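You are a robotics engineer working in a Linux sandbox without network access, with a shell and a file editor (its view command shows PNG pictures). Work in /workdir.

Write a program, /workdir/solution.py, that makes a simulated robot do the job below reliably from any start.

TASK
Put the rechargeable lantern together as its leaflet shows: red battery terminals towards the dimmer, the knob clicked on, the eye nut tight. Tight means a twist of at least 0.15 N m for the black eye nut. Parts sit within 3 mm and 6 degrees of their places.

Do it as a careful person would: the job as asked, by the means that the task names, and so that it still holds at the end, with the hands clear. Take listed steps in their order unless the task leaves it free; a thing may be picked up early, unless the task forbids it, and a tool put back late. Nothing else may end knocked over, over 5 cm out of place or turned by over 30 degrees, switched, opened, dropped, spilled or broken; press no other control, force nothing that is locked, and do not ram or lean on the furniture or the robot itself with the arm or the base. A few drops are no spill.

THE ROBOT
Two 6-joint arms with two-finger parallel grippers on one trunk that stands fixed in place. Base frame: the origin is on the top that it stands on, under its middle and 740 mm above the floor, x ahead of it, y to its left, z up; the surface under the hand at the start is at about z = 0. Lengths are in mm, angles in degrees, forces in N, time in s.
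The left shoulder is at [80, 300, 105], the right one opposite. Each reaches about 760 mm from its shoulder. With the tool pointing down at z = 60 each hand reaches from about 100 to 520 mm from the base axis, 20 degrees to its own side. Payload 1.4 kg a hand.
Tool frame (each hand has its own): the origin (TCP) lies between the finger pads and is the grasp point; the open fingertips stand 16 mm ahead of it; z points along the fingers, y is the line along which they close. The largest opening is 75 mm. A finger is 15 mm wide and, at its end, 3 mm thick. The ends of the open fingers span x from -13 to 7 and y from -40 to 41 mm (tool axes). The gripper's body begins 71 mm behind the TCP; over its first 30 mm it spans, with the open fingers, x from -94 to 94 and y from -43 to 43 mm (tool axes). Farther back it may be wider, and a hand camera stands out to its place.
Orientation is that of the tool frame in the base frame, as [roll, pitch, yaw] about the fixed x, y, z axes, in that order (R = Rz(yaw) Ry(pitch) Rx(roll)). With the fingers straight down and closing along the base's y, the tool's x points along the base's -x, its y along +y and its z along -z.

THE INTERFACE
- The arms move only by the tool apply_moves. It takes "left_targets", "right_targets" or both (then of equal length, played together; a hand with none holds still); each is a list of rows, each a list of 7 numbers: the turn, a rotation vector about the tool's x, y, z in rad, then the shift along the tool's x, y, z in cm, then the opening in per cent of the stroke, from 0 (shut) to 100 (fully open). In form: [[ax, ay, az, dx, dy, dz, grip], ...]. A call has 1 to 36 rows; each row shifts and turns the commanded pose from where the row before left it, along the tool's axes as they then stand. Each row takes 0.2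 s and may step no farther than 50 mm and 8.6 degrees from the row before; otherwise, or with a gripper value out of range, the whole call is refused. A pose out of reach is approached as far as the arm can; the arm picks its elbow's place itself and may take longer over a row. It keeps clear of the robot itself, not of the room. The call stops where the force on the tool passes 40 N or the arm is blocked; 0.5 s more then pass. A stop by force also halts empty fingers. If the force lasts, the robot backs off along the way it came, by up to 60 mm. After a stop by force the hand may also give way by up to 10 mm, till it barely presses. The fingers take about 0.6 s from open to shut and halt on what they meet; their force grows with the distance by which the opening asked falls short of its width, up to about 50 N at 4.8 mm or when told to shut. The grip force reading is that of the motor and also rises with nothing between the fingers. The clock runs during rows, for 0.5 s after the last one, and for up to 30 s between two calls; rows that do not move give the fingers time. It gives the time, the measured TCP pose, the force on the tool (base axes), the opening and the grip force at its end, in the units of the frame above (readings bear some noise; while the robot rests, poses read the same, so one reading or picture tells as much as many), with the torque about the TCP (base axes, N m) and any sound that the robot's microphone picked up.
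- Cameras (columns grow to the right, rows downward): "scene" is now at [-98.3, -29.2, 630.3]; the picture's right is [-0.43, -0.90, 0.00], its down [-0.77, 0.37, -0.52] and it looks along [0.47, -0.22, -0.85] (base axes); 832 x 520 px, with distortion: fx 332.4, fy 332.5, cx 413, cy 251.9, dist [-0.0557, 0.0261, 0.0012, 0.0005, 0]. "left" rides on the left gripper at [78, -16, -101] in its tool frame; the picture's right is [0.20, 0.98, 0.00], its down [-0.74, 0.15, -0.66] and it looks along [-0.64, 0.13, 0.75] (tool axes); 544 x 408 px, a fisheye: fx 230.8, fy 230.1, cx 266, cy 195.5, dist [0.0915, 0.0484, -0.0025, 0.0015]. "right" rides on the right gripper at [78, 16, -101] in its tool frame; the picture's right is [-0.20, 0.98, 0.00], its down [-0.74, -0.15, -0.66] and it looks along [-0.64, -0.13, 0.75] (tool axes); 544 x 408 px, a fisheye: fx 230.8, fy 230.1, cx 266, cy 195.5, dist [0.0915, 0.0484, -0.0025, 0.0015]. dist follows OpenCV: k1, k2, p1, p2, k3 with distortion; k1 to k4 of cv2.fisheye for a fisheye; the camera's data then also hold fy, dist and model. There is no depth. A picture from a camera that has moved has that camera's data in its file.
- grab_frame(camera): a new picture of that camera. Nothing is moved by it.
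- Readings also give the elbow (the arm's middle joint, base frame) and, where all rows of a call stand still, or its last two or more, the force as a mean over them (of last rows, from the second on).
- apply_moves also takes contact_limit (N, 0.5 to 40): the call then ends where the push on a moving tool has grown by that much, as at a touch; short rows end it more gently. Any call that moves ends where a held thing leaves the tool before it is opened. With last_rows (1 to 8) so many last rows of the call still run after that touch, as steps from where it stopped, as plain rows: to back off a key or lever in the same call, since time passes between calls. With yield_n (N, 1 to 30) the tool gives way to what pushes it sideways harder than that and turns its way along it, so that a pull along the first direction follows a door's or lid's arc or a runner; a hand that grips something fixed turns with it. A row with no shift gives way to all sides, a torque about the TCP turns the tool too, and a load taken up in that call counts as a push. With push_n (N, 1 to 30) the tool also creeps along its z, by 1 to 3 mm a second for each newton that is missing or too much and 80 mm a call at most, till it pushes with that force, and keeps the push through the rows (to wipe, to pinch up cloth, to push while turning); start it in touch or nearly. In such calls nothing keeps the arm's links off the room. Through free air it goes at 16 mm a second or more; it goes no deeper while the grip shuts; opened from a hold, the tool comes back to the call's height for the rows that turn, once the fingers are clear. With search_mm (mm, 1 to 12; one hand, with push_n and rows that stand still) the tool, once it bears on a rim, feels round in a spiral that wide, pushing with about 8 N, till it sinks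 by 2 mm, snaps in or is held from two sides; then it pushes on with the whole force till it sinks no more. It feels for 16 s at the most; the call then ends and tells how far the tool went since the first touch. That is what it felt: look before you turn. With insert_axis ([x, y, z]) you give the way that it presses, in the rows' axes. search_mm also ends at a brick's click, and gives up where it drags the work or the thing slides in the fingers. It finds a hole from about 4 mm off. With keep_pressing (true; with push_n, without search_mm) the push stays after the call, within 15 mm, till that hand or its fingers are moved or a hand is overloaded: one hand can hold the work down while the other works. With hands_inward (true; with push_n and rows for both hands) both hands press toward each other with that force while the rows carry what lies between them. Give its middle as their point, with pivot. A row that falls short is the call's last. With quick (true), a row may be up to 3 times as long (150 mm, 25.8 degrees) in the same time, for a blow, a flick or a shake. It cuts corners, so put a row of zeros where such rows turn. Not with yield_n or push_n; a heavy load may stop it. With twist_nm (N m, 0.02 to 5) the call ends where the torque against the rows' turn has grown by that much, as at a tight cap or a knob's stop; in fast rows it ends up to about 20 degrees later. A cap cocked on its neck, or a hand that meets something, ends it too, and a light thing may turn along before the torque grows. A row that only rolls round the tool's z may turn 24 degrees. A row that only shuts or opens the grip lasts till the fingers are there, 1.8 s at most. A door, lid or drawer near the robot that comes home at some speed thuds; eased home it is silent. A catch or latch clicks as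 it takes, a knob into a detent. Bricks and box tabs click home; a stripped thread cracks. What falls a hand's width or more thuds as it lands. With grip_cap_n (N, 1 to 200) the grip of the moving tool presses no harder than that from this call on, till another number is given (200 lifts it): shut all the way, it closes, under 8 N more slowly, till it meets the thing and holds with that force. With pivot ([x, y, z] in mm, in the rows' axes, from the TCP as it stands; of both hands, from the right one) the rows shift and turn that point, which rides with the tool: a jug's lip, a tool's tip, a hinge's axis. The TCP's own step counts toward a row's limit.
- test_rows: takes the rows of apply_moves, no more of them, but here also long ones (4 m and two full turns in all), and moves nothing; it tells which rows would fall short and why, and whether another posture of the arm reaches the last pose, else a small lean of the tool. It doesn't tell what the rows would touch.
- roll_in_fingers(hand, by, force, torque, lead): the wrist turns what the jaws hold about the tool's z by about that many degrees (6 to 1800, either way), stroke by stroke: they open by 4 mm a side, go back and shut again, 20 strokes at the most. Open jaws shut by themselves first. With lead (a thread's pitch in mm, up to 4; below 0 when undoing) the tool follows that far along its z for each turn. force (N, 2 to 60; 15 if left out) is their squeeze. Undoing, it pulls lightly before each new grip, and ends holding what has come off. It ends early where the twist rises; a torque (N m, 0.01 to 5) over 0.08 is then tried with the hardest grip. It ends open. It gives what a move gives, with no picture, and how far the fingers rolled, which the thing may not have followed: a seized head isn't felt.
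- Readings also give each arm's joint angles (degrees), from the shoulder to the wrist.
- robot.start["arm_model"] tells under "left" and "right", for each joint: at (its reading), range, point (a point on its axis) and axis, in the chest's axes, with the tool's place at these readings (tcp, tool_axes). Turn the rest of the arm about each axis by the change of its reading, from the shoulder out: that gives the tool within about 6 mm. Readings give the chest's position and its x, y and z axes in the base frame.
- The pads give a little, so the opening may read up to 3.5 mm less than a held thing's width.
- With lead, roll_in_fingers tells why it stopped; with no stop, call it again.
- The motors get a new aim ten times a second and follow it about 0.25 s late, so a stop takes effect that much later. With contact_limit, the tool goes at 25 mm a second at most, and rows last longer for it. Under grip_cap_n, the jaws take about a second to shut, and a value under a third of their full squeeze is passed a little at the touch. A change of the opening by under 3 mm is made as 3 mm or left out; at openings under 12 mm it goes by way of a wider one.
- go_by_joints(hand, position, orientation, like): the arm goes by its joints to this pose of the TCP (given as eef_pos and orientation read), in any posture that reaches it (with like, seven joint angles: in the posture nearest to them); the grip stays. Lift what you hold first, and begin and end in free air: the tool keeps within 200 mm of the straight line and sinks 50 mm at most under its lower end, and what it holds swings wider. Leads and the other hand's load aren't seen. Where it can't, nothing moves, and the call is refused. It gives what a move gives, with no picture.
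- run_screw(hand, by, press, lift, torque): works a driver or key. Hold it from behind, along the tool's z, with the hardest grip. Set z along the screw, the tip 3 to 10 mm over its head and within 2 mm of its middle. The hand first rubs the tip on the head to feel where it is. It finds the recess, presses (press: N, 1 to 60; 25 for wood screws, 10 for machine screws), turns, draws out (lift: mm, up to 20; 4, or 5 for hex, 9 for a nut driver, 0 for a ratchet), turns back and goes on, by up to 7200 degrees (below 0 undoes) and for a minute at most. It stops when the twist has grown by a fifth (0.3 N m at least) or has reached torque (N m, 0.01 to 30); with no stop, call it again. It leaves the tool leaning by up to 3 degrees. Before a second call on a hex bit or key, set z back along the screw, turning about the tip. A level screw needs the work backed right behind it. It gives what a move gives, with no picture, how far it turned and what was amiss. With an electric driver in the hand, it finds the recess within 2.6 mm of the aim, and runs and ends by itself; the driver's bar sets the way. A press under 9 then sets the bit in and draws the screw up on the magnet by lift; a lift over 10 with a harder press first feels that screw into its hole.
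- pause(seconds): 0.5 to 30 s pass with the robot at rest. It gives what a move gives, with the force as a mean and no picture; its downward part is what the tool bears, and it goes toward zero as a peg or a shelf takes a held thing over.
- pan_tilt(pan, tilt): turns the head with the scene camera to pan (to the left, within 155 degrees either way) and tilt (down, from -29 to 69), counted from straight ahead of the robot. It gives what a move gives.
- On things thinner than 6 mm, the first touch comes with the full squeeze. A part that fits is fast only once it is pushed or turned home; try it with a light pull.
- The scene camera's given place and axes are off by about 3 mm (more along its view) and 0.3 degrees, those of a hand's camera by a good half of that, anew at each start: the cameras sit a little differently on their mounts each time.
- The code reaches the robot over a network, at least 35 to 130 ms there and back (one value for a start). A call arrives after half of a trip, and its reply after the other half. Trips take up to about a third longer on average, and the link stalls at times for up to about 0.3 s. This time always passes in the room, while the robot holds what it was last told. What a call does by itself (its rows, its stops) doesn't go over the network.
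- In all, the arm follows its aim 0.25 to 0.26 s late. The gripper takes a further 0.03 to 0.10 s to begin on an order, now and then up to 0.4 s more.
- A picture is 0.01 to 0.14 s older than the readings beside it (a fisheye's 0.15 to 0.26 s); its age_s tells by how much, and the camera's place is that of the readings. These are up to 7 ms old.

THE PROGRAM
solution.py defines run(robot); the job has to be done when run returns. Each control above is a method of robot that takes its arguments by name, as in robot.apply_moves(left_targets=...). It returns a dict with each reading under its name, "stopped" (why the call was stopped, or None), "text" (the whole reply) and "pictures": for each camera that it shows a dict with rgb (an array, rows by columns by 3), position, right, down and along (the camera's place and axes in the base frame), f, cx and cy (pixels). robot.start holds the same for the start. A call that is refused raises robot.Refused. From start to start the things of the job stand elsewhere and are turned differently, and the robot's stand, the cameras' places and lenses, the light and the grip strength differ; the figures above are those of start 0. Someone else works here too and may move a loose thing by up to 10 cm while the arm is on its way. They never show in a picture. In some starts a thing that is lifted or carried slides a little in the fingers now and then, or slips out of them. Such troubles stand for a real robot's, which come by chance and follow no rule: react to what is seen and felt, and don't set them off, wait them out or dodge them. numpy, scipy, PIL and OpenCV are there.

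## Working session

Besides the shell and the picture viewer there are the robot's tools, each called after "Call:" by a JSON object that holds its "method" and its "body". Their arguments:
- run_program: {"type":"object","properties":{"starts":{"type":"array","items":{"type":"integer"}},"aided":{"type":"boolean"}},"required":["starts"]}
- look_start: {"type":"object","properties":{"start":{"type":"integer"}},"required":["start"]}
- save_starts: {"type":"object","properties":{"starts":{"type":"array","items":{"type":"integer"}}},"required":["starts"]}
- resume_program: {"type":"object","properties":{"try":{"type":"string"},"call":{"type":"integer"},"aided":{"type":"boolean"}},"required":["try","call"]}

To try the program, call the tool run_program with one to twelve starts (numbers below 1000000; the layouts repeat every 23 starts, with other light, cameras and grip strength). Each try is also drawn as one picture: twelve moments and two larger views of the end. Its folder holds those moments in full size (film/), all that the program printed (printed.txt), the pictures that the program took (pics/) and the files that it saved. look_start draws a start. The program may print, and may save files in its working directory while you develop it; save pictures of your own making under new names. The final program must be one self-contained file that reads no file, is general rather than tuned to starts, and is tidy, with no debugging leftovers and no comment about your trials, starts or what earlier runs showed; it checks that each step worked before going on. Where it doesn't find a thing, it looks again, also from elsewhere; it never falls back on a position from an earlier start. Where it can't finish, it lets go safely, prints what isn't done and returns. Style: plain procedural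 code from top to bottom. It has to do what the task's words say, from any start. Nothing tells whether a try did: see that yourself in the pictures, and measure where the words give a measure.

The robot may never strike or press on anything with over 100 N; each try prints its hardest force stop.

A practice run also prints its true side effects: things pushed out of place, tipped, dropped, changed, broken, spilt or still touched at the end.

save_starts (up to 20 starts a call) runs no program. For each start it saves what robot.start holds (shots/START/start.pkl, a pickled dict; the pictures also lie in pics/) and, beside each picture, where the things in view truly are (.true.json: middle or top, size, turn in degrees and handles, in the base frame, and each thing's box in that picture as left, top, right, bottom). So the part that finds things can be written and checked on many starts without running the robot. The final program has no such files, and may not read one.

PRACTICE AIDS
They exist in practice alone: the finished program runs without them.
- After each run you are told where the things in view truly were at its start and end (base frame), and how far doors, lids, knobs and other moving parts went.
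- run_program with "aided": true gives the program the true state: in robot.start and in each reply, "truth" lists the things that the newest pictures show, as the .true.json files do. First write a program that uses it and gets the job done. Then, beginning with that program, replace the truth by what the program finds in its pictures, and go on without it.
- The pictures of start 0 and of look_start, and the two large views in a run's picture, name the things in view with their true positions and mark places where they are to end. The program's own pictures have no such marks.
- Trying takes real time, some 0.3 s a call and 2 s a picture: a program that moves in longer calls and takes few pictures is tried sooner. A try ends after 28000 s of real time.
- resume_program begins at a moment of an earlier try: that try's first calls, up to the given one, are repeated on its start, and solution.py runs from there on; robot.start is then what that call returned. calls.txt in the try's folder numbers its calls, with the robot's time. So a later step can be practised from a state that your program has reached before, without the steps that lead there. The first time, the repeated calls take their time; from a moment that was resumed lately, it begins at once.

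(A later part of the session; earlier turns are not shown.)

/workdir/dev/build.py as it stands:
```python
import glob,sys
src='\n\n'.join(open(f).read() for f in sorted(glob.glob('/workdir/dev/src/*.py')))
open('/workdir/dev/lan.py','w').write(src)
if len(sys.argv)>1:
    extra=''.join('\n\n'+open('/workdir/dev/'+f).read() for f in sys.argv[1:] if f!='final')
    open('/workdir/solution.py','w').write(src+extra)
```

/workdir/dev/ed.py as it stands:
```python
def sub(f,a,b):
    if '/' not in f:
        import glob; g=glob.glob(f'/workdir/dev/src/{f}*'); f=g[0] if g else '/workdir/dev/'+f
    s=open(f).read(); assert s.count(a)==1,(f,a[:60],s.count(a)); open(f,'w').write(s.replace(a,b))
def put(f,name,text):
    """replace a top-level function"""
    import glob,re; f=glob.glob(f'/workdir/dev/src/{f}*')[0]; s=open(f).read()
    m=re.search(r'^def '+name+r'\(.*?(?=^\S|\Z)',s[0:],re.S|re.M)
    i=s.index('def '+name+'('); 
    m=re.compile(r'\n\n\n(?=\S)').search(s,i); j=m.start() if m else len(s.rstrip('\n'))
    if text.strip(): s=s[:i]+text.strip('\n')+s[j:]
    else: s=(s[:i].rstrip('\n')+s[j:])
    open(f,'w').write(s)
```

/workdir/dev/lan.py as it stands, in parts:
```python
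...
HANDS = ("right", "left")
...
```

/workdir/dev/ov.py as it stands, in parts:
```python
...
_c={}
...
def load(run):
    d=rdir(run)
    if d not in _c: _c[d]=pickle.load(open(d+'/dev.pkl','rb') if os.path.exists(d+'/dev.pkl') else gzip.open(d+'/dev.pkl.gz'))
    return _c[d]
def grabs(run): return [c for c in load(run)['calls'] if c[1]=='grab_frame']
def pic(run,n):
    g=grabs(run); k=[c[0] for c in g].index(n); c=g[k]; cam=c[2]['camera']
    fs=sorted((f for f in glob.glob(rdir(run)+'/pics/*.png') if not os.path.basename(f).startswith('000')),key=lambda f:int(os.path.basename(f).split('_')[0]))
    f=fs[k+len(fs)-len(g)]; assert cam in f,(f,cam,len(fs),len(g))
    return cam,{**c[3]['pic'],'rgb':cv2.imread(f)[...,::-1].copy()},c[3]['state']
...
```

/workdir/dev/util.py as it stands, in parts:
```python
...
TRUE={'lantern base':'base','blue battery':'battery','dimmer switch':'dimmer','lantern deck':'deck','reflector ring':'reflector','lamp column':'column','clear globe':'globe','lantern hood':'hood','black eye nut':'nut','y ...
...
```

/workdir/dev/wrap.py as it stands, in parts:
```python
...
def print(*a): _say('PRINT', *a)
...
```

View /workdir/tmp/o.png

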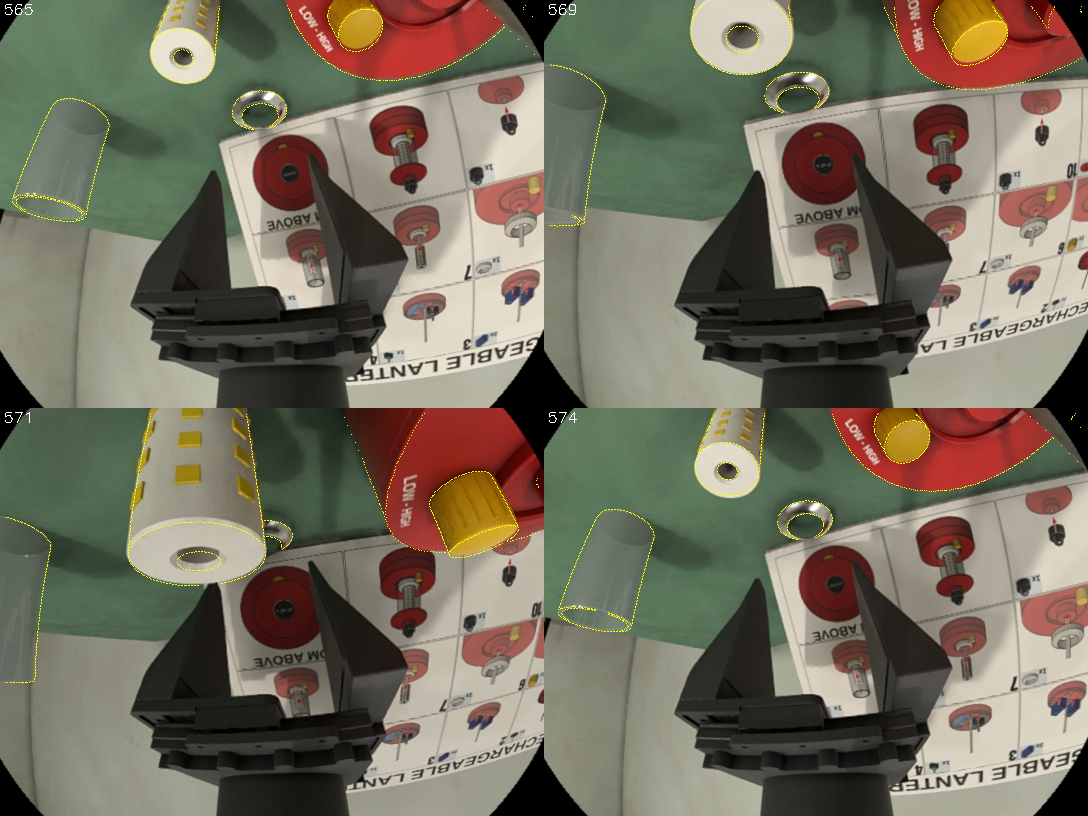

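```bash
cd /workdir/dev && cat e2.py; SKIP=XXX W=220 ./lg 32_206 0 60
```

```text
from ov import *
run='32_206'; h='right'
_,p,s=pic(run,21); restore(s)
for n in things: print(n,located(n)[:2,3],end='; ')
acc=L.accept; fit0=L.fit; cur=[None]
def f(v,n,*a): cur[0]=n; return fit0(v,n,*a)
def a(v,r):
    acc(v,r); print('   ',cur[0],f"q{r['quality']:.2f} s{r['surprise']:.0f}",arms[h]['errors'][:6],np.sqrt(np.diag(covariance)[SLOTS[h][:6]]),footing(h)[:2])
L.accept=a; L.fit=f
for n in (21,24,27,30,33,36):
    _,p,s=pic(run,n); L.picture=lambda c:{**p,'joints':s['arms'][h]['joints']}; arms[h]['gap']=s['arms'][h]['gap']
    print(n); look(h,'base')
[ 6] survey((base,first battery,second battery,dimmer,deck,knob),((0.4,base,<326.4,17.5,0.0,0>),(0.8,base,<383.8,-128.3,0.0,0>),(0.3,base,<201.8,-317.4,0.0,0>),(0.7,battery,<242.6,-73.3,0.0,7>),(0.7,battery,<220.9,-206.2
[ 6] park(right,-120,10)
[ 8] travel(right,[-120, 10, 70, 80, 90, 0]) miss [ 0.16 0.43 -0.25 0.25 -0.24 -0.22]
[ 8] park(left,-120,10)
[ 10] travel(left,[-120, 10, 70, 80, 90, 0]) miss [-0.22 -0.15 0.71 -0.29 0.16 -0.1 ]
[ 16] -> () 
[ 16] place_base()
[ 16] locate(base)
[ 16] park(left)
[ 18] travel(left,[-100, 10, 70, 80, 90, 0]) miss [-0.04 0.62 -0.2 0.02 -0.38 0.25]
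[ 18] examine(right,base)
[ 20] travel(right,[4, 12, 105, 61, 65, 94]) miss [-0.09 -0.23 0.41 -0.39 0.33 0.46]
[ 20] look(right,base)
[ 21] sight(right,base) -> True m0.68 q0.78 s2 q0.78 s2 <385.0,-119.6,0.0,-139>
[ 21] sight(right,first battery) -> True m0.60 q0.56 s4 <232.6,-199.2,-0.0,121>
[ 21] sight(right,second battery) -> True m0.69 q0.89 s41 q0.89 s40 q0.92 s3 <242.9,-66.5,-0.0,3>
[ 21] sight(right,globe) -> True m0.69 q0.70 s3 <517.8,-335.1,0.0,0>
[ 21] sight(right,nut) -> True m0.69 q0.83 s0 <333.2,-294.4,-0.0,-0>
[ 21] sight(right,knob) -> True m0.88 q0.87 s1 <263.3,-172.8,-0.0,0>
[ 21] -> True 
[ 23] travel(right,[30, 15, 70, 83, 90, 0]) miss [ 0.13 0.03 -0.62 0.18 -0.1 -0.13]
[ 23] look(right,base)
[ 24] sight(right,base) -> True m0.81 q0.87 s8 <386.8,-122.4,0.0,-140>
[ 24] sight(right,deck) -> True m0.98 q0.93 s1 q0.94 s1 <328.4,21.3,0.0,39>
[ 24] -> True 
[ 26] travel(right,[54, 9, 110, 59, 115, -96]) miss [-0.2 -0.76 1.18 -0.23 -0.43 -0.1 ]
[ 26] look(right,base)
[ 27] sight(right,base) -> True m0.93 q0.95 s10 <387.2,-123.5,0.0,-140>
[ 27] sight(right,hood) -> True m0.97 q0.90 s2 <227.5,-307.4,0.0,0>
[ 27] sight(right,first battery) -> True m0.66 q0.81 s77 q0.84 s3 <223.7,-203.4,-0.0,121>
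[ 27] sight(right,second battery) -> True m0.76 q0.92 s8 <245.9,-69.6,-0.0,3>
[ 27] sight(right,nut) -> True m0.73 q0.82 s13 <336.6,-295.5,0.0,-0>
[ 27] -> True 
[ 29] travel(right,[5, 20, 83, 86, 51, -103]) miss [-0.16 0.05 -0.41 0.36 0.1 -0.08]
[ 29] look(right,base)
[ 30] sight(right,base) -> True m0.72 q0.91 s13 <388.4,-125.3,-0.0,-142>
[ 30] sight(right,first battery) -> True m0.74 q0.85 s7 <222.9,-200.2,-0.0,119>
[ 30] sight(right,second battery) -> True m0.74 q0.93 s2 <248.2,-67.3,0.0,2>
[ 30] sight(right,knob) -> True m0.83 q0.89 s1 <267.0,-173.3,-0.0,0>
[ 30] -> True 
[ 32] travel(right,[-3, -21, 136, 32, 43, -48]) miss [ 0.17 0.12 -0.28 0.37 0.47 -0.15]
[ 32] look(right,base)
[ 33] sight(right,base) -> True m0.62 q0.70 s5 <388.8,-126.2,-0.0,-142>
[ 33] sight(right,deck) -> True m0.76 q0.93 s3 <336.8,20.9,0.0,37>
[ 33] sight(right,second battery) -> True m0.80 q0.95 s4 <248.4,-67.3,0.0,2>
[ 33] -> True 
[ 33] -> True errors [-2. 0.46 0.58 3.67 1.05 0.71] [-0.1 -0.3 1.2 -0.1 0.1 -0.1 16.7 9.6 0. ]
[ 33] plan_base()
[ 33] -> True 
[ 33] TRUTH [('tern base', [381.0, -125.0, 79.0], -141.0, 0, [0.0, 159.0])]
[ 33] place_part(first battery)
[ 33] locate(first battery)
[ 33] park(left)
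[ 33] examine(right,first battery)
[ 35] travel(right,[28, -10, 120, 70, 90, 13]) miss [-0.25 0.22 0.31 -0.52 -0.39 0.31]
[ 35] look(right,first battery)
[ 36] sight(right,first battery) -> True m0.81 q0.79 s3 <222.5,-200.2,-0.0,119>
[ 36] sight(right,deck) -> True m0.97 q0.95 s4 <337.1,21.0,0.0,37>
[ 36] sight(right,base) -> True m0.43 q0.88 s4 <389.3,-126.4,-0.0,-143>
[ 36] sight(right,hood) -> True m0.99 q0.92 s22 <224.1,-304.1,0.1,-0>
[ 36] sight(right,second battery) -> True m0.80 q0.86 s1 <249.5,-67.7,0.0,1>
[ 36] sight(right,knob) -> True m0.95 q0.88 s0 <267.4,-173.9,-0.0,0>
[ 36] -> True 
[ 36] -> True errors [-2.03 0.31 0.79 3.48 1.18 0.94] [-0.1 -0.2 1.2 0. 0. -0.1 17. 9.3 0. ]
[ 36] plan_part(first battery,10)
[ 36] -> (right,(<-1.1,0.0,37.6,-0>,(21,0,50,(0,180),-2)),<160.0,20.0,0.0,-130>) tilt -5/0
[ 36] park(left)
[ 36] pick(right,first battery,(<-1.1,0.0,37.6,-0>,(21,0,50,(0,180),-2)))
[ 37] set_gap(right,63.0) gap 63.0 force 0.0
[ 39] travel(right,[22, -22, 129, 73, 95, 83],55) miss [-0.02 -0.48 -0.28 0.2 -0.17 -0.13]
[ 39] look(right,first battery)
[ 40] sight(right,first battery) -> True m0.72 q0.85 s1 <222.6,-200.6,-0.1,118>
[ 40] sight(right,base) -> True m0.79 q0.89 s4 <389.3,-127.1,-0.0,-143>
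[ 40] sight(right,hood) -> True m0.98 q0.86 s7 <224.1,-304.7,0.1,-0>
[ 40] sight(right,knob) -> True m0.96 q0.90 s0 <267.2,-174.1,-0.0,-0>
[ 40] -> True 
[ 41] settle(right,<222.8,-202.0,62.5,119>,2) err [-1.06 0.53 -1.17] [0.39 0.03 0.24]
[ 41] look(right,first battery)
[ 42] sight(right,first battery) -> True m0.79 q0.90 s4 <222.1,-200.8,-0.1,118>
[ 42] sight(right,base) -> True m0.51 q0.91 s3 <388.9,-127.3,-0.0,-143>
[ 42] sight(right,hood) -> True m0.88 q0.79 s3 <224.1,-305.1,0.1,-0>
[ 42] sight(right,knob) -> True m0.97 q0.88 s1 <267.1,-174.2,-0.0,-0>
[ 42] -> True 
[ 44] settle(right,<222.6,-202.0,37.5,118>,1.1) err [-0.29 -0.82 0.64] [-0.1 -0.07 -0.43]
[ 45] refine(right,first battery,6) -> True q0.83 s3 <222.0,-201.0,-0.1,118>
[ 46] set_gap(right,0){'grip_cap_n': 200} gap 49.2 force 57.8
[ 48] check_hold(right,first battery) -> right q0.85 s2 d[-0.07 0.14 0.45 -0. 0.39 -0.46] held [ 5.27 -0.14 38.02] mid [ 222.03 -201.18 72.45] yaw 119 tilt 0.6 TRUE [217.0, -205.0, 72.0] 121.0 0
[ 48] -> True 
[ 48] put_down(right,first battery,<160.0,20.0,0.0,-130>)
[ 50] travel(right,[73, 17, 92, 67, 92, 22],55) miss [-0.15 0.11 -0.33 0.11 0.16 0.19]
[ 51] check_hold(right,first battery) -> right q0.82 s1 d[ 0.07 0.07 0.13 0.12 0.22 -0.12] held [ 5.33 -0.2 37.88] mid [161.5 20.76 73.06] yaw -130 tilt 0.5 TRUE [147.0, 11.0, 66.0] -128.0 2
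[ 55] settle(right,<161.4,21.9,44.2,-129>,1.5) err [-0.89 -1.18 1.03] [-0.22 0.29 -0.16]
[ 56] glide(right,<161.4,21.9,37.2,-129>,4){'free': False} err [-0.7 -1.18 7.49] [-0.26 -0.03 -0.12]
[ 56] sink(right,<161.4,21.9,38.2,-129>,-2) -> False h 6.5
[ 56] let_go(right)
[ 58] set_gap(right,55.7) gap 55.1 force 0.0
[ 59] -> False 
[ 59] place_part(first battery)
[ 59] locate(first battery)
[ 59] park(left)
[ 59] examine(right,first battery)
```

```bash
cd /workdir/dev && cat src/10_geometry.py src/50_room.py src/55_survey.py
```

```text
"""Puts the rechargeable lantern together in the order of its leaflet.

The head camera finds the parts.  The hand cameras then fit each part's shape to its picture, which also
calibrates the arms.  Every part is picked, measured in the fingers, felt into its seat and checked there.
Lengths are in mm and angles in degrees; a pose is a 4 x 4 matrix in the base frame.
"""
import contextlib
import functools
import re

import cv2
import numpy as np
from numpy.linalg import inv, norm
from scipy.linalg import block_diag
from scipy.ndimage import gaussian_filter1d, minimum_filter
from scipy.spatial.transform import Rotation


class Trouble(Exception):
    """A step did not work out."""


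class Stuck(Exception):
    """The job cannot be finished."""


# ---------------------------------------------------------------- poses and arms

X, Y, Z = 0, 1, 2
HANDS = ("right", "left")
SIDE = {"right": 1, "left": -1}
JOINT_LOW = np.array([-148., -88, 24, -88, 2, -118])
JOINT_HIGH = np.array([173., 118, 175, 88, 178, 118])

dice = np.random.default_rng(1)
arms = {hand: {"errors": np.zeros(21)} for hand in HANDS}  # later also its joints, finger gap, camera mount and command


def shift(x=0., y=0., z=0.):
    place = np.stack(np.broadcast_arrays(x, y, z), -1)
    pose = np.tile(np.eye(4), place.shape[:-1] + (1, 1))
    pose[..., :3, 3] = place
    return pose


def turn(axis, degrees):
    angle = np.radians(degrees)
    pose = np.tile(np.eye(4), np.shape(angle) + (1, 1))
    i, j = (axis + 1) % 3, (axis + 2) % 3
    pose[..., i, i] = pose[..., j, j] = np.cos(angle)
    pose[..., j, i], pose[..., i, j] = np.sin(angle), -np.sin(angle)
    return pose


def twist(six):
    """The pose made of a shift and a rotation vector."""
    six = np.asarray(six, float)
    pose = shift(six[..., 0], six[..., 1], six[..., 2])
    turns = Rotation.from_rotvec(six[..., 3:].reshape(-1, 3), degrees=True).as_matrix()
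    pose[..., :3, :3] = turns.reshape(six.shape[:-1] + (3, 3))
    return pose


def untwist(pose):
    turns = Rotation.from_matrix(pose[..., :3, :3].reshape(-1, 3, 3)).as_rotvec(degrees=True)
    return np.concatenate([pose[..., :3, 3], turns.reshape(pose.shape[:-2] + (3,))], -1)


def moved(pose, points):
    return points @ np.swapaxes(pose[..., :3, :3], -1, -2) + pose[..., None, :3, 3]


def grid(*axes):
    return np.stack(np.meshgrid(*axes, indexing="ij"), -1).reshape(-1, len(axes))


def ramp(value, zero, one):
    return np.clip((value - zero) / (one - zero), 0, 1)


def heading(pose):
    return np.degrees(np.arctan2(pose[1, 0], pose[0, 0]))


def footing(hand):
    """How far an arm as a whole stands from where its readings have it."""
    return arms[hand]["errors"][18:]


def shoulder(hand):
    return footing(hand) + [60, -300 * SIDE[hand], 105]


def link_poses(hand, joints):
    """The frames of upper arm, forearm, wrist and tool."""
    q, side = np.moveaxis(joints, -1, 0), SIDE[hand]
    upper = shift(*shoulder(hand)) @ turn(Z, side * q[0]) @ shift(x=20) @ turn(Y, q[1])
    fore = upper @ shift(z=264) @ turn(Y, q[2])
    wrist = fore @ shift(-60, 0, 245) @ turn(Y, q[3])
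    tool = wrist @ shift(z=74) @ turn(X, side * (q[4] - 90)) @ turn(Z, side * q[5]) @ shift(44, 0, 166.3)
    return upper, fore, wrist, tool


def tool_pose(hand, joints):
    return link_poses(hand, joints)[-1]


def arm_joints(hand, tool):
    """The joint angles that give these tool poses; beyond reach the elbow comes out below its range."""
    side = SIDE[hand]
    wrist = (tool @ shift(-44, 0, -166.3))[..., :3, 3] - shoulder(hand)
    swing = np.degrees(np.arctan2(wrist[..., 1], wrist[..., 0]))
    local = turn(Z, -swing) @ tool
    pitch = (np.arctan2(local[..., 0, 2], local[..., 2, 2]) + .6) % (2 * np.pi) - .6
    out = norm(wrist[..., :2], axis=-1) - 20 - 74 * np.sin(pitch)
    up = wrist[..., 2] - 74 * np.cos(pitch)
    fore = np.hypot(60, 245)
    bend = np.arccos(np.clip((out ** 2 + up ** 2 - 264 ** 2 - fore ** 2) / (2 * 264 * fore), -1, 1))
    lean = np.degrees(np.arctan2(out, up) - np.arctan2(fore * np.sin(bend), 264 + fore * np.cos(bend)))
    elbow = np.degrees(bend + np.arctan2(60, 245))
    sway = np.degrees(np.arcsin(-local[..., 1, 2].clip(-1, 1)))
    roll = np.degrees(np.arctan2(local[..., 1, 0], local[..., 1, 1]))
    return np.stack([side * swing, lean, elbow, np.degrees(pitch) - lean - elbow, 90 + side * sway, side * roll], -1)


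def joint_room(joints):
    """How far a posture is from the joints' limits, and from having the wrist over the shoulder."""
    lean, elbow, pitch = np.moveaxis(np.radians(np.cumsum(joints[..., 1:4], -1)), -1, 0)
    out = 20 + 264 * np.sin(lean) + 245 * np.sin(elbow) - 60 * np.cos(elbow) + 74 * np.sin(pitch)
    return np.minimum(np.minimum(joints - JOINT_LOW, JOINT_HIGH - joints).min(-1), (out - 70) / 4)


def pointing_down(yaw, tilt):
    """The tool with its camera towards yaw; a tilt above 0 raises the camera's side."""
    return turn(Z, np.add(yaw, 180)) @ turn(Y, np.add(tilt, 180))
# ---------------------------------------------------------------- the room and how near an arm comes to it

def solid(x, y, height, angle=0, half_x=0, half_y=0, rounding=0, wall=FULL, rise=0, padding=0):
    """An upright box with rounded corners, hollow beyond its wall, its top rising along y, padded all round."""
    return x, y, height, angle, half_x, half_y, rounding, wall, rise, padding


# The room that the robot keeps free round its trunk, its mast and the feet of its arms.
ROBOT_SOLIDS = [solid(0, 0, 11, padding=72)] + [solid(-18 - 27 * step, 0, 113 + 84 * step, padding=40) for step in range(5)]
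ROBOT_SOLIDS += [piece for y in (300, -300) for piece in (solid(62, y, 21, half_y=82, padding=51), solid(61, y, 112, padding=73))]
LINK_BALLS = [np.array([(0, 0, z, r, r) for z, r in ((60, 42), (115, 42), (170, 45), (220, 50), (264, 55))], float),
              np.array([(x, 0, z, r, r - 20) for x, z, r in ((-45, 45, 50), (-60, 100, 40), (-60, 150, 38), (-60, 200, 38))], float),
              np.array([(0, 0, 0, 42, 64), (0, 0, 74, 38, 60), (-68, 0, 74, 38, 30), (-45, 0, 35, 36, 30)], float)]
HEAD, HEAD_RADIUS = np.array([-160., 0, 620]), 140
NO_LOAD = np.zeros((0, 5))
PARKED = np.array([-100., 10, 70, 80, 90, 0])
ARM_BALLS = sum(len(balls) for balls in LINK_BALLS)

# Wall and leaflets as fixed solids and unknown things as clutter; later also the table's map, pose and half sizes.
room = {"fixed": [], "clutter": []}


def part_solids(name, pose):
    if pose[Z, Z] > .9:
        return [solid(*pose[:2, 3], pose[Z, 3] + bulk[4], heading(pose), *bulk[:4]) for bulk in BULK[KIND[name]]]
    corners = moved(pose, SHAPES[KIND[name]][0].reshape(-1, 3))
    centre, size, angle = cv2.minAreaRect(np.float32(corners[:, :2]))
    return [solid(*centre, corners[:, Z].max(), angle, size[0] / 2, size[1] / 2)]


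def obstacles(*but):
    """The solids of the room and of all the parts that are neither held nor named."""
    standing = parts_on(None) + (parts_on("base") if "base" in parts_on(None) else [])
    parts = [piece for name in standing if name not in but for piece in part_solids(name, located(name))]
    return room["fixed"] + room["clutter"] + parts


def distance(points, solids):
    """How far each point is from the nearest of the solids."""
    nearest, points = np.full(points.shape[:-1], 1e3, np.float32), np.float32(points)
    low, high = points.reshape(-1, 3).min(0) - 90, points.reshape(-1, 3).max(0) + 90
    for x, y, height, angle, half_x, half_y, rounding, wall, rise, padding in np.array(solids, float).tolist():
        size = np.hypot(half_x, half_y) + rounding + padding
        if x + size < low[X] or x - size > high[X] or y + size < low[Y] or y - size > high[Y]:
            continue
        cos, sin = float(np.cos(np.radians(angle))), float(np.sin(np.radians(angle)))
        dx, dy = points[..., X] - x, points[..., Y] - y
        along = dy * cos - dx * sin
        a, b = abs(dx * cos + dy * sin) - half_x, abs(along) - half_y
        side = np.sqrt(np.maximum(a, 0) ** 2 + np.maximum(b, 0) ** 2) + np.minimum(np.maximum(a, b), 0) - rounding
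        side = np.maximum(side, -side - wall)
        above = (points[..., Z] - height - rise * along) / (1 + rise * rise) ** .5
        outside = np.sqrt(np.maximum(side, 0) ** 2 + np.maximum(above, 0) ** 2)
        nearest = np.minimum(nearest, outside + np.minimum(np.maximum(side, above), 0) - padding)
    return nearest


def body_balls(hand, joints, gap, load=NO_LOAD):
    """The centres and the two radii of the balls that fill an arm: first its links, then its hand and load."""
    sets = LINK_BALLS + [np.r_[hand_balls(hand, gap), load]]
    centres = [moved(pose, balls[:, :3]) for pose, balls in zip(link_poses(hand, joints), sets)]
    return np.concatenate(centres, -2), *np.concatenate(sets)[:, 3:].T


def load_balls(name, grip):
    """Balls that fill a part held at this pose in the tool's frame."""
    half_x, half_y, rounding = BULK[KIND[name]][0][:3]
    radius = min(12, max(rounding, min(half_x, half_y)))
    angle = np.radians(np.arange(0, 360, 30 if rounding > 30 else 90) + 45)
    ring = np.c_[np.cos(angle), np.sin(angle)]
    ring = np.sign(ring) * (np.array([half_x, half_y]) - radius * .7) if half_x else ring * (rounding - radius)
    heights = np.arange(radius * .8, max(BULK[KIND[name]][0][4] - radius / 2, radius), 1.5 * radius)
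    centres = moved(grip, np.array([(*place, z) for place in ring for z in heights]))
    return np.c_[centres, np.full((len(centres), 2), radius)]


def other_hand(hand):
    return HANDS[1 - HANDS.index(hand)]


def arm_solids(hand, joints):
    """An idle arm as solids that the other one must keep out of."""
    centres, radii, _ = body_balls(hand, joints, 75)
    centres -= footing(hand)
    extra = np.where(np.arange(len(radii)) < len(LINK_BALLS[0]), 13, 30)
    return [solid(*centre, padding=radius + more) for centre, radius, more in zip(centres, radii, extra) if radius > 14]


def nearness(hand, joints, gap, solids):
    centres, radii, _ = body_balls(hand, joints, gap)
    return (distance(centres, solids) - radii).min(-1)


def lowest(hand, tools, gap, load=NO_LOAD):
    """How low the hand and its load get at these poses of the tool."""
    balls = np.r_[hand_balls(hand, gap), load]
    return (tools[..., Z, :3] @ balls[:, :3].T + tools[..., Z, 3:] - balls[:, 3] - 4 * (balls[:, 3] > 14)).min(-1)


def clearance(hand, joints, gap, solids, load=NO_LOAD, idle=None):
    """How near these postures come to the solids, the robot and its idle arm, and how low the hand gets."""
    centres, radii, kept_free = body_balls(hand, joints, gap, load)
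    near = (np.minimum(distance(centres, solids), norm(centres - HEAD, axis=-1) - HEAD_RADIUS) - radii)[..., 3:].min(-1)
    robot = ROBOT_SOLIDS + arm_solids(other_hand(hand), arms[other_hand(hand)]["joints"] if idle is None else idle)
    as_read = body_balls(hand, joints - offsets(hand), gap, load)[0] - footing(hand)
    near = np.minimum(near, 7 + (distance(as_read[..., 5:, :], robot) - kept_free[5:]).min(-1))
    bulky = ARM_BALLS + np.flatnonzero(radii[ARM_BALLS:] > 11.5)
    apart = norm(centres[..., bulky, None, :] - centres[..., None, :8, :], axis=-1) - radii[bulky, None] - radii[:8]
    for posture in arms[hand]["barred"]:
        near = np.minimum(near, 1.5 * norm((joints - posture) * [1, 1, 1, .5, .5, .2], axis=-1) - 3)
    return np.minimum(near, apart.min((-1, -2))), lowest(hand, tool_pose(hand, joints), gap, load)


def table_margin(points):
    return (room["half"] - abs(moved(inv(room["table"]), points)[..., :2])).min(-1)
# ---------------------------------------------------------------- the head camera's survey

CELL = 5.
CELLS = grid(np.arange(-1100, 1100, CELL), np.arange(-1100, 1100, CELL), [0])
USUAL_LIKENESS = {"base": .8, "battery": .62, "dimmer": .62, "deck": .9, "knob": .8,
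                  "reflector": .85, "column": .65, "globe": .8, "hood": .95, "nut": .75}

mistakes = []  # (kind, pose) where a closer look did not find what the head camera saw


def cover(view, corners, grow=0):
    """Marks the part of a picture that these points span as hidden."""
    local = moved(inv(view["pose"]), corners)
    if (local[:, Z] > 20).sum() > 2:
        hull = cv2.convexHull(np.int32(pixels(view, local[local[:, Z] > 20]).clip(-3000, 3000)))
        cv2.fillConvexPoly(view["clear"], hull, 0)
        cv2.polylines(view["clear"], [hull], True, 0, 1 + grow)


def scene_view(picture):
    """A head camera's picture with its colour classes, and where the robot does not hide the table."""
    view = {**picture, **colour_classes("scene", picture["rgb"]), "camera": "scene", "pose": camera_pose(picture)}
    view["clear"] = np.ones(view["rgb"].shape[:2], np.float32)
    ball = grid(*[[-1, -.4, .4, 1]] * 3)
    ball /= norm(ball, axis=1, keepdims=True)
    for hand in HANDS:
        centres, radii, _ = body_balls(hand, true_joints(hand), arms[hand]["gap"])
        radii = radii + np.where(np.arange(len(radii)) < ARM_BALLS, 2, 10)
        for index, (centre, radius) in enumerate(zip(centres, radii)):
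            before = centres[index - 1] if 0 < index < ARM_BALLS else centre if index else shoulder(hand) - [0, 0, 70]
            cover(view, np.r_[centre + radius * ball, before + radius * ball])
        cover(view, grid([20, 100], SIDE[hand] * np.array([-404, -196]), [0, 22]))
    cover(view, np.r_[62 * ball, 52 * ball + [0, 0, 90]])
    cover(view, np.r_[26 * ball + [0, 0, 105], 26 * ball + [-130, 0, 500]])
    return view


def table_map(views):
    """For each cell of the table's plane, the most that it looked like table, or -1 if it did not show."""
    best = np.full(len(CELLS), -1.)
    for view in views:
        local = moved(inv(view["pose"]), CELLS)
        uv = pixels(view, local)
        shown = (sample(view["clear"], uv) > .9) & (local[:, Z] > 100)
        best = np.maximum(best, np.where(shown, sample(view["table"], uv), -1))
    return best.reshape(-1, int(len(CELLS) ** .5))


def blobs(mask, least):
    count, labels, stats, _ = cv2.connectedComponentsWithStats(np.uint8(mask))
    return [np.argwhere(labels == index) for index in range(1, count) if stats[index, cv2.CC_STAT_AREA] >= least]


def find_leaflets(seen, table):
    """The notches that the leaflets' front edges cut into the bare table."""
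    front, board, ends = strips = np.zeros((3, 101, 9), np.float32)
    front[9:-9, :3], board[9:-9, 4:7], ends[:8, 4:6], ends[-8:, 4:6] = 1, -1, 1, 1
    evidence = np.float32(np.where(seen < 0, 0, 2 * seen - 1))
    scores, places, turns = [], [], []
    for degrees in np.arange(-24, 24.1, 1):
        points = moved(table @ turn(Z, degrees), CELLS)
        aligned = sample(evidence, ((points - CELLS[0]) / CELL)[:, 1::-1]).reshape(seen.shape)
        fits = np.array([cv2.filter2D(aligned, -1, strip / abs(strip).sum()).ravel() for strip in strips])
        keep = np.flatnonzero((fits[0] > .3) & (fits[1] > .5) & (fits[2] > .1))
        keep = keep[table_margin(points[keep]) > 110]
        scores, places, turns = scores + list([2, 2, 1] @ fits[:, keep]), places + list(points[keep]), turns + [degrees] * len(keep)
    leaflets = []
    for index in np.argsort(scores)[::-1]:
        if all(norm(places[index] - pose[:3, 3]) > 480 for pose in leaflets):
            leaflets.append(shift(*places[index]) @ turn(Z, heading(table) + turns[index]) @ shift(y=91))
    return leaflets


def find_room(views):
    """The table, the leaflets that stand along one of its long sides, and the wall behind them."""
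    seen = room["seen"] = np.maximum(room.get("seen", -1), table_map(views))
    patches = blobs(cv2.morphologyEx(np.uint8(seen > .9), cv2.MORPH_OPEN, np.ones((3, 3))), 500)
    if not patches:
        raise Trouble("the table does not show")
    centre, size, angle = cv2.minAreaRect(np.float32(np.concatenate(patches) * CELL + CELLS[0, :2]))
    table = shift(*centre) @ turn(Z, angle + 90 * (size[1] > size[0]))
    if table[X, Y] < 0:
        table = table @ turn(Z, 180)
    half = np.array([max(size), min(size)]) / 2
    room.update(table=table, half=half)
    leaflets = find_leaflets(seen, table)
    fixed = [solid(*(table @ shift(y=half[Y] + 500))[:2, 3], 2000, heading(table), 3000, 500)]
    for pose in leaflets:
        fixed.append(solid(*(pose @ shift(y=-31))[:2, 3], 142, heading(pose), 218, 70, rise=2))
        fixed.append(solid(*(pose @ shift(y=70))[:2, 3], 270, heading(pose), 215, 32))
    room.update(leaflets=leaflets, fixed=fixed)
    for view in views:
        for pose in leaflets:
            cover(view, moved(pose, SHAPES["leaflet"][0].reshape(-1, 3)), 3)


def seeds(view, name):
    """Places on the table where the picture has a patch of a part's colour."""
    height = min(HEIGHT[name], 50) / 2
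    size = max(1.2, min(RADIUS[name], 25) * view["f"] / 1700)
    strength = cv2.GaussianBlur(view[MAIN_COLOUR[name]] * view["clear"], (0, 0), size)
    if RADIUS[name] < 30:
        strength = strength - cv2.GaussianBlur(view[MAIN_COLOUR[name]], (0, 0), 4 * size)
    peaks = np.argwhere((strength > .2) & (strength >= cv2.dilate(strength, np.ones((int(4 * size) | 1,) * 2))))
    directions = rays(view, peaks[:, ::-1].astype(float)) @ view["pose"][:3, :3].T
    places = view["pose"][:3, 3] + directions * (height - view["pose"][Z, 3]) / np.minimum(directions[:, Z:], -.01)
    reach = np.min([norm(places - shoulder(hand), axis=1) for hand in HANDS], 0)
    kept = []
    for index in np.argsort(-strength[tuple(peaks.T)]):
        place = places[index] * [1, 1, 0]
        free = distance(place, room["fixed"]) > 0 and distance(place, ROBOT_SOLIDS) > -14
        if free and reach[index] < 800 and table_margin(place[None])[0] > 0:
            if all(norm(place - other) > max(20, .7 * RADIUS[name]) for other in kept):
                kept.append(place)
    return kept[:12]


def roughness(view, pose):
    """How uneven the red of a large disc is: the base has ribs, the deck is smooth."""
    ring = moved(pose @ turn(Z, np.arange(0, 360, 6)), np.array([(r, 0, 20) for r in range(18, 48, 4)]))
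    uv = pixels(view, moved(inv(view["pose"]), ring))
    red, clear = sample(view["image"], uv)[..., 0], sample(view["clear"], uv) > .5
    both = clear & np.roll(clear, 2, 0)
    return np.median(abs(red - np.roll(red, 2, 0))[both] / (red[both] + 5)) if both.sum() > 20 else .07


def candidates(view, names):
    """Rows of (likeness, kind, pose) for all that may be one of these parts."""
    found = []
    for kind, name in {KIND[name]: name for name in sorted(names, key=fallen.__contains__)}.items():
        for place in seeds(view, name):
            turns = {"battery": np.arange(0, 360, 30), "dimmer": np.arange(0, 180, 30)}.get(kind, (0,))
            reach, step = 10 + .6 * max(RADIUS[name], HEIGHT[name] / 4), 2 + RADIUS[name] / 12
            for rest in rests(name) if name in fallen else [np.eye(4)]:
                score, pose = match(view, posed(rest, SHAPES[kind]), MAIN_COLOUR[name], shift(*place), reach, step, turns)
                if kind in ("base", "deck"):
                    ribbed = ramp(roughness(view, pose), .03, .06)
                    score *= .5 + .5 * (ribbed if kind == "base" else 1 - ribbed)
                if score > .2:
                    found.append((score, kind, pose @ rest))
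                turns = np.arange(0, 360, 40)
    return found


def choose_parts(found, names):
    """Gives each of these parts the likeliest candidate that no other part has; returns those left without."""
    sure = [pose[:2, 3] for score, kind, pose in found if score > .6 and kind in ("base", "battery", "deck", "knob")]
    centre = np.median(sure + [located(name)[:2, 3] for name in parts_on(None) if name not in names] or [[300, 0]], 0)
    rated = [(score / USUAL_LIKENESS[kind] * ramp(norm(pose[:2, 3] - centre), 900, 480), kind, pose) for score, kind, pose in found]
    missing = list(names)
    for name in names:
        things.pop(name, None)
    for score, kind, pose in sorted(rated, key=lambda find: -find[0]):
        name = next((name for name in missing if KIND[name] == kind), None)
        if name and score > .62:
            taken = [(located(part), .8 * (RADIUS[part] + RADIUS[name])) for part in parts_on(None)]
            taken += [(place, 25) for wrong, place in mistakes if wrong == kind]
            if all(norm((pose - place)[:2, 3]) > space for place, space in taken):
                assume_on_table(name, pose, 5, 10 if name in BOXY else 1)
                missing.remove(name)
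    return missing


def find_clutter(views):
    """Whatever else stands on the table, taken to be about as high as it is long."""
    views = [{**view, "clear": view["clear"].copy()} for view in views]
    for view in views:
        for name in parts_on(None):
            cover(view, moved(located(name), whole_shape(name)[0].reshape(-1, 3)), 10)
    seen = table_map(views)
    room["clutter"] = []
    for cells in blobs((seen >= 0) & (seen < .3) & (table_margin(CELLS) > 15).reshape(seen.shape), 8):
        centre, size, angle = cv2.minAreaRect(np.float32(cells * CELL + CELLS[0, :2]))
        if min(size) > 8:
            room["clutter"].append(solid(*centre, np.clip(max(size), 30, 280), angle, size[0] / 2, size[1] / 2, 4))
```

```bash
cd /workdir/dev && cat wrap.py util.py; cat cal.py; ls /workdir/runs | tail -50; ls /workdir/runs/032_start206 /workdir/runs/032_start206/pics | head -30; df -h /workdir | tail -1
```

```text
# ======== development only
import gzip as _gz, pickle as _pk, time as _tm, traceback as _tb, copy as _cp, os as _os, glob as _gl
np.set_printoptions(precision=2, suppress=True, linewidth=170)
_G = globals(); _D = {'n': 0, 'depth': 0, 't0': _tm.time()}; _CALLS = []; _SNAPS = []
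_LOG = open('log.txt', 'w')
_print = print
def print(*a): _say('PRINT', *a)
def _say(*a):
    _LOG.write(f"[{_D['n']:4d}] " + ' ' * _D['depth'] + ' '.join(str(x) for x in a) + '\n'); _LOG.flush()
_STATE = ('arms', 'things', 'room', 'table_shades', 'mistakes', 'covariance', 'relays', 'redone', 'fallen')
def _state():
    seen = room.pop('seen', None); s = _cp.deepcopy({k: _G[k] for k in _STATE})
    if seen is not None: room['seen'] = s['room']['seen'] = seen
    return s
def _restore(s):
    for k in s:
        if isinstance(_G[k], (dict, set)): _G[k].clear(); _G[k].update(s[k])
        else: _G[k][:] = s[k]
class _Proxy:
    def __init__(s, r): s._r = r; s.start = r.start; s.Refused = r.Refused
    def __getattr__(s, k):
        def f(**kw):
            if _D['n'] > _D.get('max', 2300) or _tm.time() - _D['t0'] > _D.get('tmax', 9000): raise RuntimeError('dev limit')
            pre = _state() if k == 'grab_frame' else None
            r = getattr(s._r, k)(**kw); _D['n'] += 1
            c = {a: b for a, b in r.items() if a != 'pictures'}
            if pre: c['pic'] = {a: b for a, b in r['pictures'][kw['camera']].items() if a != 'rgb'}; c['state'] = pre
            _CALLS.append((_D['n'], k, kw, c))
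            if r.get('truth'): _D['truth'] = r['truth']
            for l in r.get('text', '').split('\n'):
                if ':' not in l[:45] or 'sound' in l or 'heard' in l or ('stop' in l and 'so far' not in l) or 'reach' in l:
                    if 'joints allow' in l or 'every row is in reach' in l: continue
                    if k != 'grab_frame' and l.strip(): _say('!!', l[:230])
            return r
        return f
def _short(x):
    if isinstance(x, dict) and 'rgb' in x: return x['camera']
    if isinstance(x, dict) and 'quality' in x: return f"q{x['quality']:.2f} s{x['surprise']:.0f}"
    if isinstance(x, np.ndarray) and x.shape == (4, 4): return f"<{x[0,3]:.1f},{x[1,3]:.1f},{x[2,3]:.1f},{heading(x):.0f}>"
    if isinstance(x, np.ndarray): return str(x.round().astype(int).tolist()) if x.size < 8 else '..'
    if isinstance(x, (list, tuple)): return '(' + ','.join(_short(y) for y in x[:6]) + ')'
    if isinstance(x, (float, np.floating)): return f'{x:.1f}'
    return str(x)[:60]
def _trace(name, enter=True, after=None):
    f = _G[name]
    def g(*a, **k):
        head = name + _short(a) + (str(k) if k else '')
        if enter: _say(head, f"t={_tm.process_time():.0f}"); _D['depth'] += 1
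        try: r = f(*a, **k)
        except Trouble as e: _say('TROUBLE in', name, e); raise
        finally: _D['depth'] -= enter
        extra = after(r, *a, **k) if after else ''
        if extra is not None and (not enter or r is not None or extra): _say(*([] if enter else [head]), '->', _short(r), extra)
        return r
    _G[name] = g
def _sd(n): return np.sqrt(np.diag(covariance)[SLOTS[n]])
def _thing(r, v, n, *a, **k): return f"{_D.pop('fit', '')} {untwist(things[n]['pose'])[:3] if things[n]['on'] else _short(things[n]['pose'])}" + (f" tilt {np.degrees(things[n]['pose'][:2, 2])}" if things[n]['on'] == 'base' else '')
def _fit(r, v, n, *a):
    if len(_D.get('fit', '')) > 100: return
    _D['fit'] = _D.get('fit', '') + ' ' + _short(r) + (f" d{r['change'][SLOTS[n]]}" if r and things[n]['on'] else '')
def _match(r, v, *a):
    if v['camera'] != 'scene': _D['fit'] = f'm{r[0]:.2f}'
def _err(r, h, T, *a, **k): return f'err {(true_tool(h) - T)[:3, 3]} {untwist(inv(T) @ true_tool(h))[3:]}'
for _n in ('survey', 'park', 'pick', 'approach_seat', 'feel_in', 'seat', 'mount', 'push_in', 'line_up', 'let_go', 'put_down', 'look', 'press_knob', 'tighten', 'recover', 'locate', 'plan_base', 'back_off', 'place_part', 'place_base'):
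    if _n in _G: _trace(_n)
_trace('examine', True, lambda r, h, n: f"errors {arms[h]['errors'][:6]} {arms[h]['errors'][12:].round(1)}")
def _tilt(T): return f"{np.degrees(np.arctan2(T[2, 0], -T[2, 2])):.0f}/{np.degrees(np.arcsin(T[2, 1].clip(-1, 1))):.0f}"
def _lean(T): return f"{np.degrees(np.arccos(T[2, 2].clip(-1, 1))):.0f}"
_trace('plan_part', True, lambda r, *a: f"tilt {_tilt(r[1][0])}")
_trace('plan_righting', True, lambda r, n: f"tilt {_tilt(located(n) @ r[1][0])} > {_tilt(r[2] @ r[1][0])} lean {_lean(located(n))} > {_lean(r[2])}")
_trace('plan_rest', True, lambda r, h, n: f"lean {_lean(r)}")
_trace('support', False, lambda r, h, v, n, g: [f"{r:.2f} lean {_lean(located(n))} {_D.pop('fit', '')}"[:60], None][int(r < .45)])
def _tr(n):
    t = [t for t in _D.get('truth', []) if _KN[KIND[n]] in t['name']]
    t = min(t, key=lambda t: norm(np.array(t['centre']) - located(n)[:3, 3]), default=None)
    return f" TRUE {t['centre']} {t['yaw']} {t['tilt']}" if t else ''
_trace('search', True, lambda r, h, n: f"on {things[n]['on']} fallen {n in fallen} mid {moved(located(n), np.array([[0, 0, HEIGHT[n] / 2]]))[0]} lean {_lean(located(n))}" + _tr(n))
for _n in ('sight', 'refine', 'sits'): _trace(_n, False, _thing)
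for _n in ('rub', 'press_home'): _trace(_n, False, lambda r, h, *a: f'z {true_tool(h)[2, 3]:.1f}')
def _held(r, h, n, *a):
    _D.pop('fit', None); t = [t for t in _D.get('truth', []) if _KN[KIND[n]] in t['name']]
    t = min(t, key=lambda t: norm(np.array(t['centre']) - located(n)[:3, 3]), default=None)
    return f"{_D.pop('acc', 'NOFIT')} held {untwist(held_pose(h, n))[:3]} mid {moved(located(n), np.array([[0, 0, HEIGHT[n] / 2]]))[0]} yaw {heading(located(n)):.0f} tilt {np.degrees(np.arccos(located(n)[2, 2])):.1f}" + (f" TRUE {t['centre']} {t['yaw']} {t['tilt']}" if t else '')
_KN = dict(base='base', battery='battery', dimmer='switch', deck='deck', knob='knob', reflector='reflector', column='column', globe='globe', hood='hood', nut='eye nut')
def _acc(r, v, res):
    n = [n for n in things if things[n]['on'] in HANDS]
    _D['acc'] = _short(res) + (f" d{res['change'][SLOTS[n[0]]]}" if n else '')
_trace('accept', False, _acc); _trace('check_hold', False, _held)
_trace('fit', False, _fit); _trace('match', False, _match)
_trace('glide', False, lambda r, h, T, *a, **k: _err(r, h, T) if k.get('free') is False and not a[:1] == () else None)
_trace('settle', False, _err); _trace('sink', False, lambda r, h, T, *a, **k: f'h {height_over(h, T):.1f}')
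_trace('travel', False, lambda r, h, q, *a: f'miss {true_joints(h) - q}')
_trace('set_gap', False, lambda r, h, g, **k: f"gap {arms[h]['gap']} force {link['reply'][h + '_grasp_force']}")
_trace('turn_nut', False, lambda r, h, *a: f'{np.array(r[0])} z {true_tool(h)[2, 3]:.1f} ' + str([(t['centre'], t['yaw'], t['tilt']) for t in _D.get('truth', []) if 'eye nut' in t['name']]))
_persist = persist
def persist(step, *a):
    name = a[0] if a else 'base'
    _SNAPS.append((_D['n'], name, _state())); _persist(step, *a)
    _say('TRUTH', [(t['name'][-9:], t['centre'], t['yaw'], t['tilt'], t['foot_top_z']) for t in _D.get('truth', []) if _KN[KIND[name]] in t['name'] or 'base' in t['name']])
_run = run
def _main(robot): _run(robot)
def run(robot):
    try: _main(_Proxy(robot))
    except Exception as e: _say(_tb.format_exc()); _print('EXC', repr(e))
    _f = _gz.open('dev.pkl.gz', 'wb', 1)
    _pk.dump(dict(calls=_CALLS, snaps=_SNAPS, end=_state(), start={k: v for k, v in robot.start.items() if k != 'pictures'}), _f); _f.close()
    _print('placed', len(parts_on('base')), 'cpu', round(_tm.process_time()), 'real', round(_tm.time() - _D['t0']))
def _resume(robot, run, n):
    d = _pk.load(_gz.open(f'/workdir/runs/{run}/dev.pkl.gz', 'rb'))
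    s = [s[2] for s in d['snaps'] if s[0] == n] or [c[3]['state'] for c in d['calls'] if c[0] == n and 'state' in c[3]]
    _restore(s[0]); link.update(robot=robot, reply=robot.start); _D['n'] = n
import lan as L, pickle, json, glob, numpy as np, cv2, time
from lan import *
from mont import montage,label,crop
np.set_printoptions(precision=2,suppress=True,linewidth=170)
TRUE={'lantern base':'base','blue battery':'battery','dimmer switch':'dimmer','lantern deck':'deck','reflector ring':'reflector','lamp column':'column','clear globe':'globe','lantern hood':'hood','black eye nut':'nut','yellow dimmer knob':'knob','lantern leaflet':'leaflet'}
def read_tool(r,h):
    T=shift(*r[h+'_eef_pos']);T[:3,:3]=Rotation.from_euler('xyz',r[h+'_orientation'],degrees=True).as_matrix();return T
def fake_init(r):
    table_shades.clear();things.clear();covariance[:]=0;room.clear();room.update(fixed=[],clutter=[])
    for h in HANDS:
        arms[h]=dict(joints=arm_joints(h,read_tool(r,h)),gap=r[h+'_finger_gap'],errors=np.zeros(21),barred=[]);doubt_offsets(h)
        if 'pictures' in r: arms[h]['mount']=inv(read_tool(r,h))@camera_pose(r['pictures'][h])
def layout(s):
    d={}
    for f in glob.glob(f'/workdir/shots/{s%23}/pics/*.true.json'):
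        for t in json.load(open(f))['things']:
            if t['name'] in TRUE: d[t['name'],tuple(t['centre'])]=t
    return [(TRUE[t['name']],shift(*t['centre'][:2])@turn(Z,t['yaw'])) for t in d.values()]
def draw(im,view,shape,pose,col=(255,255,0)):
    uv=pixels(view,moved(inv(view['pose'])@pose,shape[0].reshape(-1,3)))
    cv2.polylines(im,[cv2.convexHull(np.int32(uv.clip(-2000,2000)))],True,col,1)
from ov import *
import ov
# replay the first looks of each run with the present code
for d in sorted(glob.glob('/workdir/runs/02[345]_*')):
    if not os.path.exists(d+'/dev.pkl.gz'): continue
    D=load(d); G=[c for c in grabs(d) if c[2]['camera']!='scene'][:6]
    if not G: continue
    h=G[0][2]['camera']; restore(G[0][3]['state']); tr={}
    for hh in HANDS:
        sl=SLOTS[hh][:6]; covariance[sl]=covariance[:,sl]=0; doubt_offsets(hh); doubt(hh,np.r_[np.zeros(18),2,2,0])
    for c in G:
        if c[2]['camera']!=h: break
        cam,p,s=pic(d,c[0]); p['joints']=s['arms'][h]['joints']; arms[h]['gap']=s['arms'][h]['gap']
        v=hand_view(h,p); sight(v,'base') or sight(v,'base',far=True); look_round(v,'base')
    for n,k,kw,c in D['calls'][:G[-1][0]]:
        for t in c.get('truth') or []: tr[TRUE.get(t['name'])]=t['centre']
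    print(d[-3:],h[0],'old',D['end']['arms'][h]['errors'][:6].round(1),'new',arms[h]['errors'][:6].round(1),arms[h]['errors'][18:20].round(),'base err',(located('base')[:2,3]-tr['base'][:2]).round(),sum(bool(t['seen by']) for t in things.values()),'other',D['end']['arms'][other_hand(h)]['errors'][:6].round(1))
    ov._c.clear()
025_start113
025_start114
025_start115
025_start117
025_start118
025_start119
025_start120
025_start121
025_start122
025_start130
026_start23
027_start143
027_start144
027_start145
027_start146
027_start147
027_start148
027_start151
027_start152
027_start155
027_start156
027_start159
027_start160
028_start151
029_start151
030_start151
031_start161
031_start162
031_start163
031_start164
031_start165
031_start172
031_start173
031_start176
031_start177
031_start179
031_start180
031_start181
032_start189
032_start190
032_start191
032_start192
032_start193
032_start194
032_start197
032_start198
032_start201
032_start203
032_start205
032_start206
/workdir/runs/032_start206:
calls.txt
dev.pkl.gz
film
film.png
log.txt
pics
printed.txt
solution.py

/workdir/runs/032_start206/pics:
000_left.json
000_left.png
000_right.json
000_right.png
000_scene.json
000_scene.png
002_scene.json
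002_scene.png
004_scene.json
004_scene.png
006_scene.json
006_scene.png
014_scene.json
014_scene.png
016_scene.json
016_scene.png
018_scene.json
018_scene.png
025_right.json
/dev/vda        252G  6.3G   75G   8% /
```

```bash
cd /workdir/dev && cat > cal2.py <<'EOF'
from ov import *
import ov,sys
# cache: first looks of each run
out=[]
for d in sorted(glob.glob('/workdir/runs/02[57]_*')+glob.glob('/workdir/runs/03[12]_*')):
    if not os.path.exists(d+'/dev.pkl.gz'): continue
    D=load(d); G=[c for c in grabs(d) if c[2]['camera']!='scene']
    tr={}; item=dict(run=d[-12:],looks=[],state=G[0][3]['state'])
    h=G[0][2]['camera']; item['hand']=h
    for c in G[:7]:
        s=c[3]['state']
        if c[2]['camera']!=h or any(t['on'] for t in s['things'].values()): break
        cam,p,s=pic(d,c[0]); p['joints']=s['arms'][h]['joints']
        item['looks'].append((c[0],p,s['arms'][h]['gap'],s['arms'][h]['calibrated']))
    last=item['looks'][-1][0]
    for n,k,kw,c in D['calls'][:last]:
        for t in c.get('truth') or []:
            if t['name'] in TRUE: tr[TRUE[t['name']],round(t['centre'][0]/15),round(t['centre'][1]/15)]=t['centre']
    item['truth']=[(k[0],np.array(v[:2])) for k,v in tr.items()]
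    item['end']={hh:D['end']['arms'][hh]['errors'] for hh in HANDS}
    out.append(item); ov._c.clear()
    print(item['run'],h,len(item['looks']),{hh:(e[:6].round(1),e[18:20].round()) for hh,e in item['end'].items()})
pickle.dump(out,open('/workdir/tmp/cal.pkl','wb'))
EOF
python3 build.py; time python3 cal2.py
```

```text
025_start109 right 7 {'right': (array([ 0. ,  0.5, -0.8, -1. , -1. , -1.6]), array([], dtype=float64)), 'left': (array([-0., -0., -0., -0., -0., -0.]), array([], dtype=float64))}
025_start110 right 7 {'right': (array([-0. ,  0.4, -0.2,  1.7,  0.9,  0.6]), array([], dtype=float64)), 'left': (array([0., 0., 0., 0., 0., 0.]), array([], dtype=float64))}Traceback (most recent call last):
  File "/workdir/dev/cal2.py", line 8, in <module>
    tr={}; item=dict(run=d[-12:],looks=[],state=G[0][3]['state'])
                                                ~^^^
IndexError: list index out of range

real	0m0.736s
user	0m0.767s
sys	0m0.097s
```

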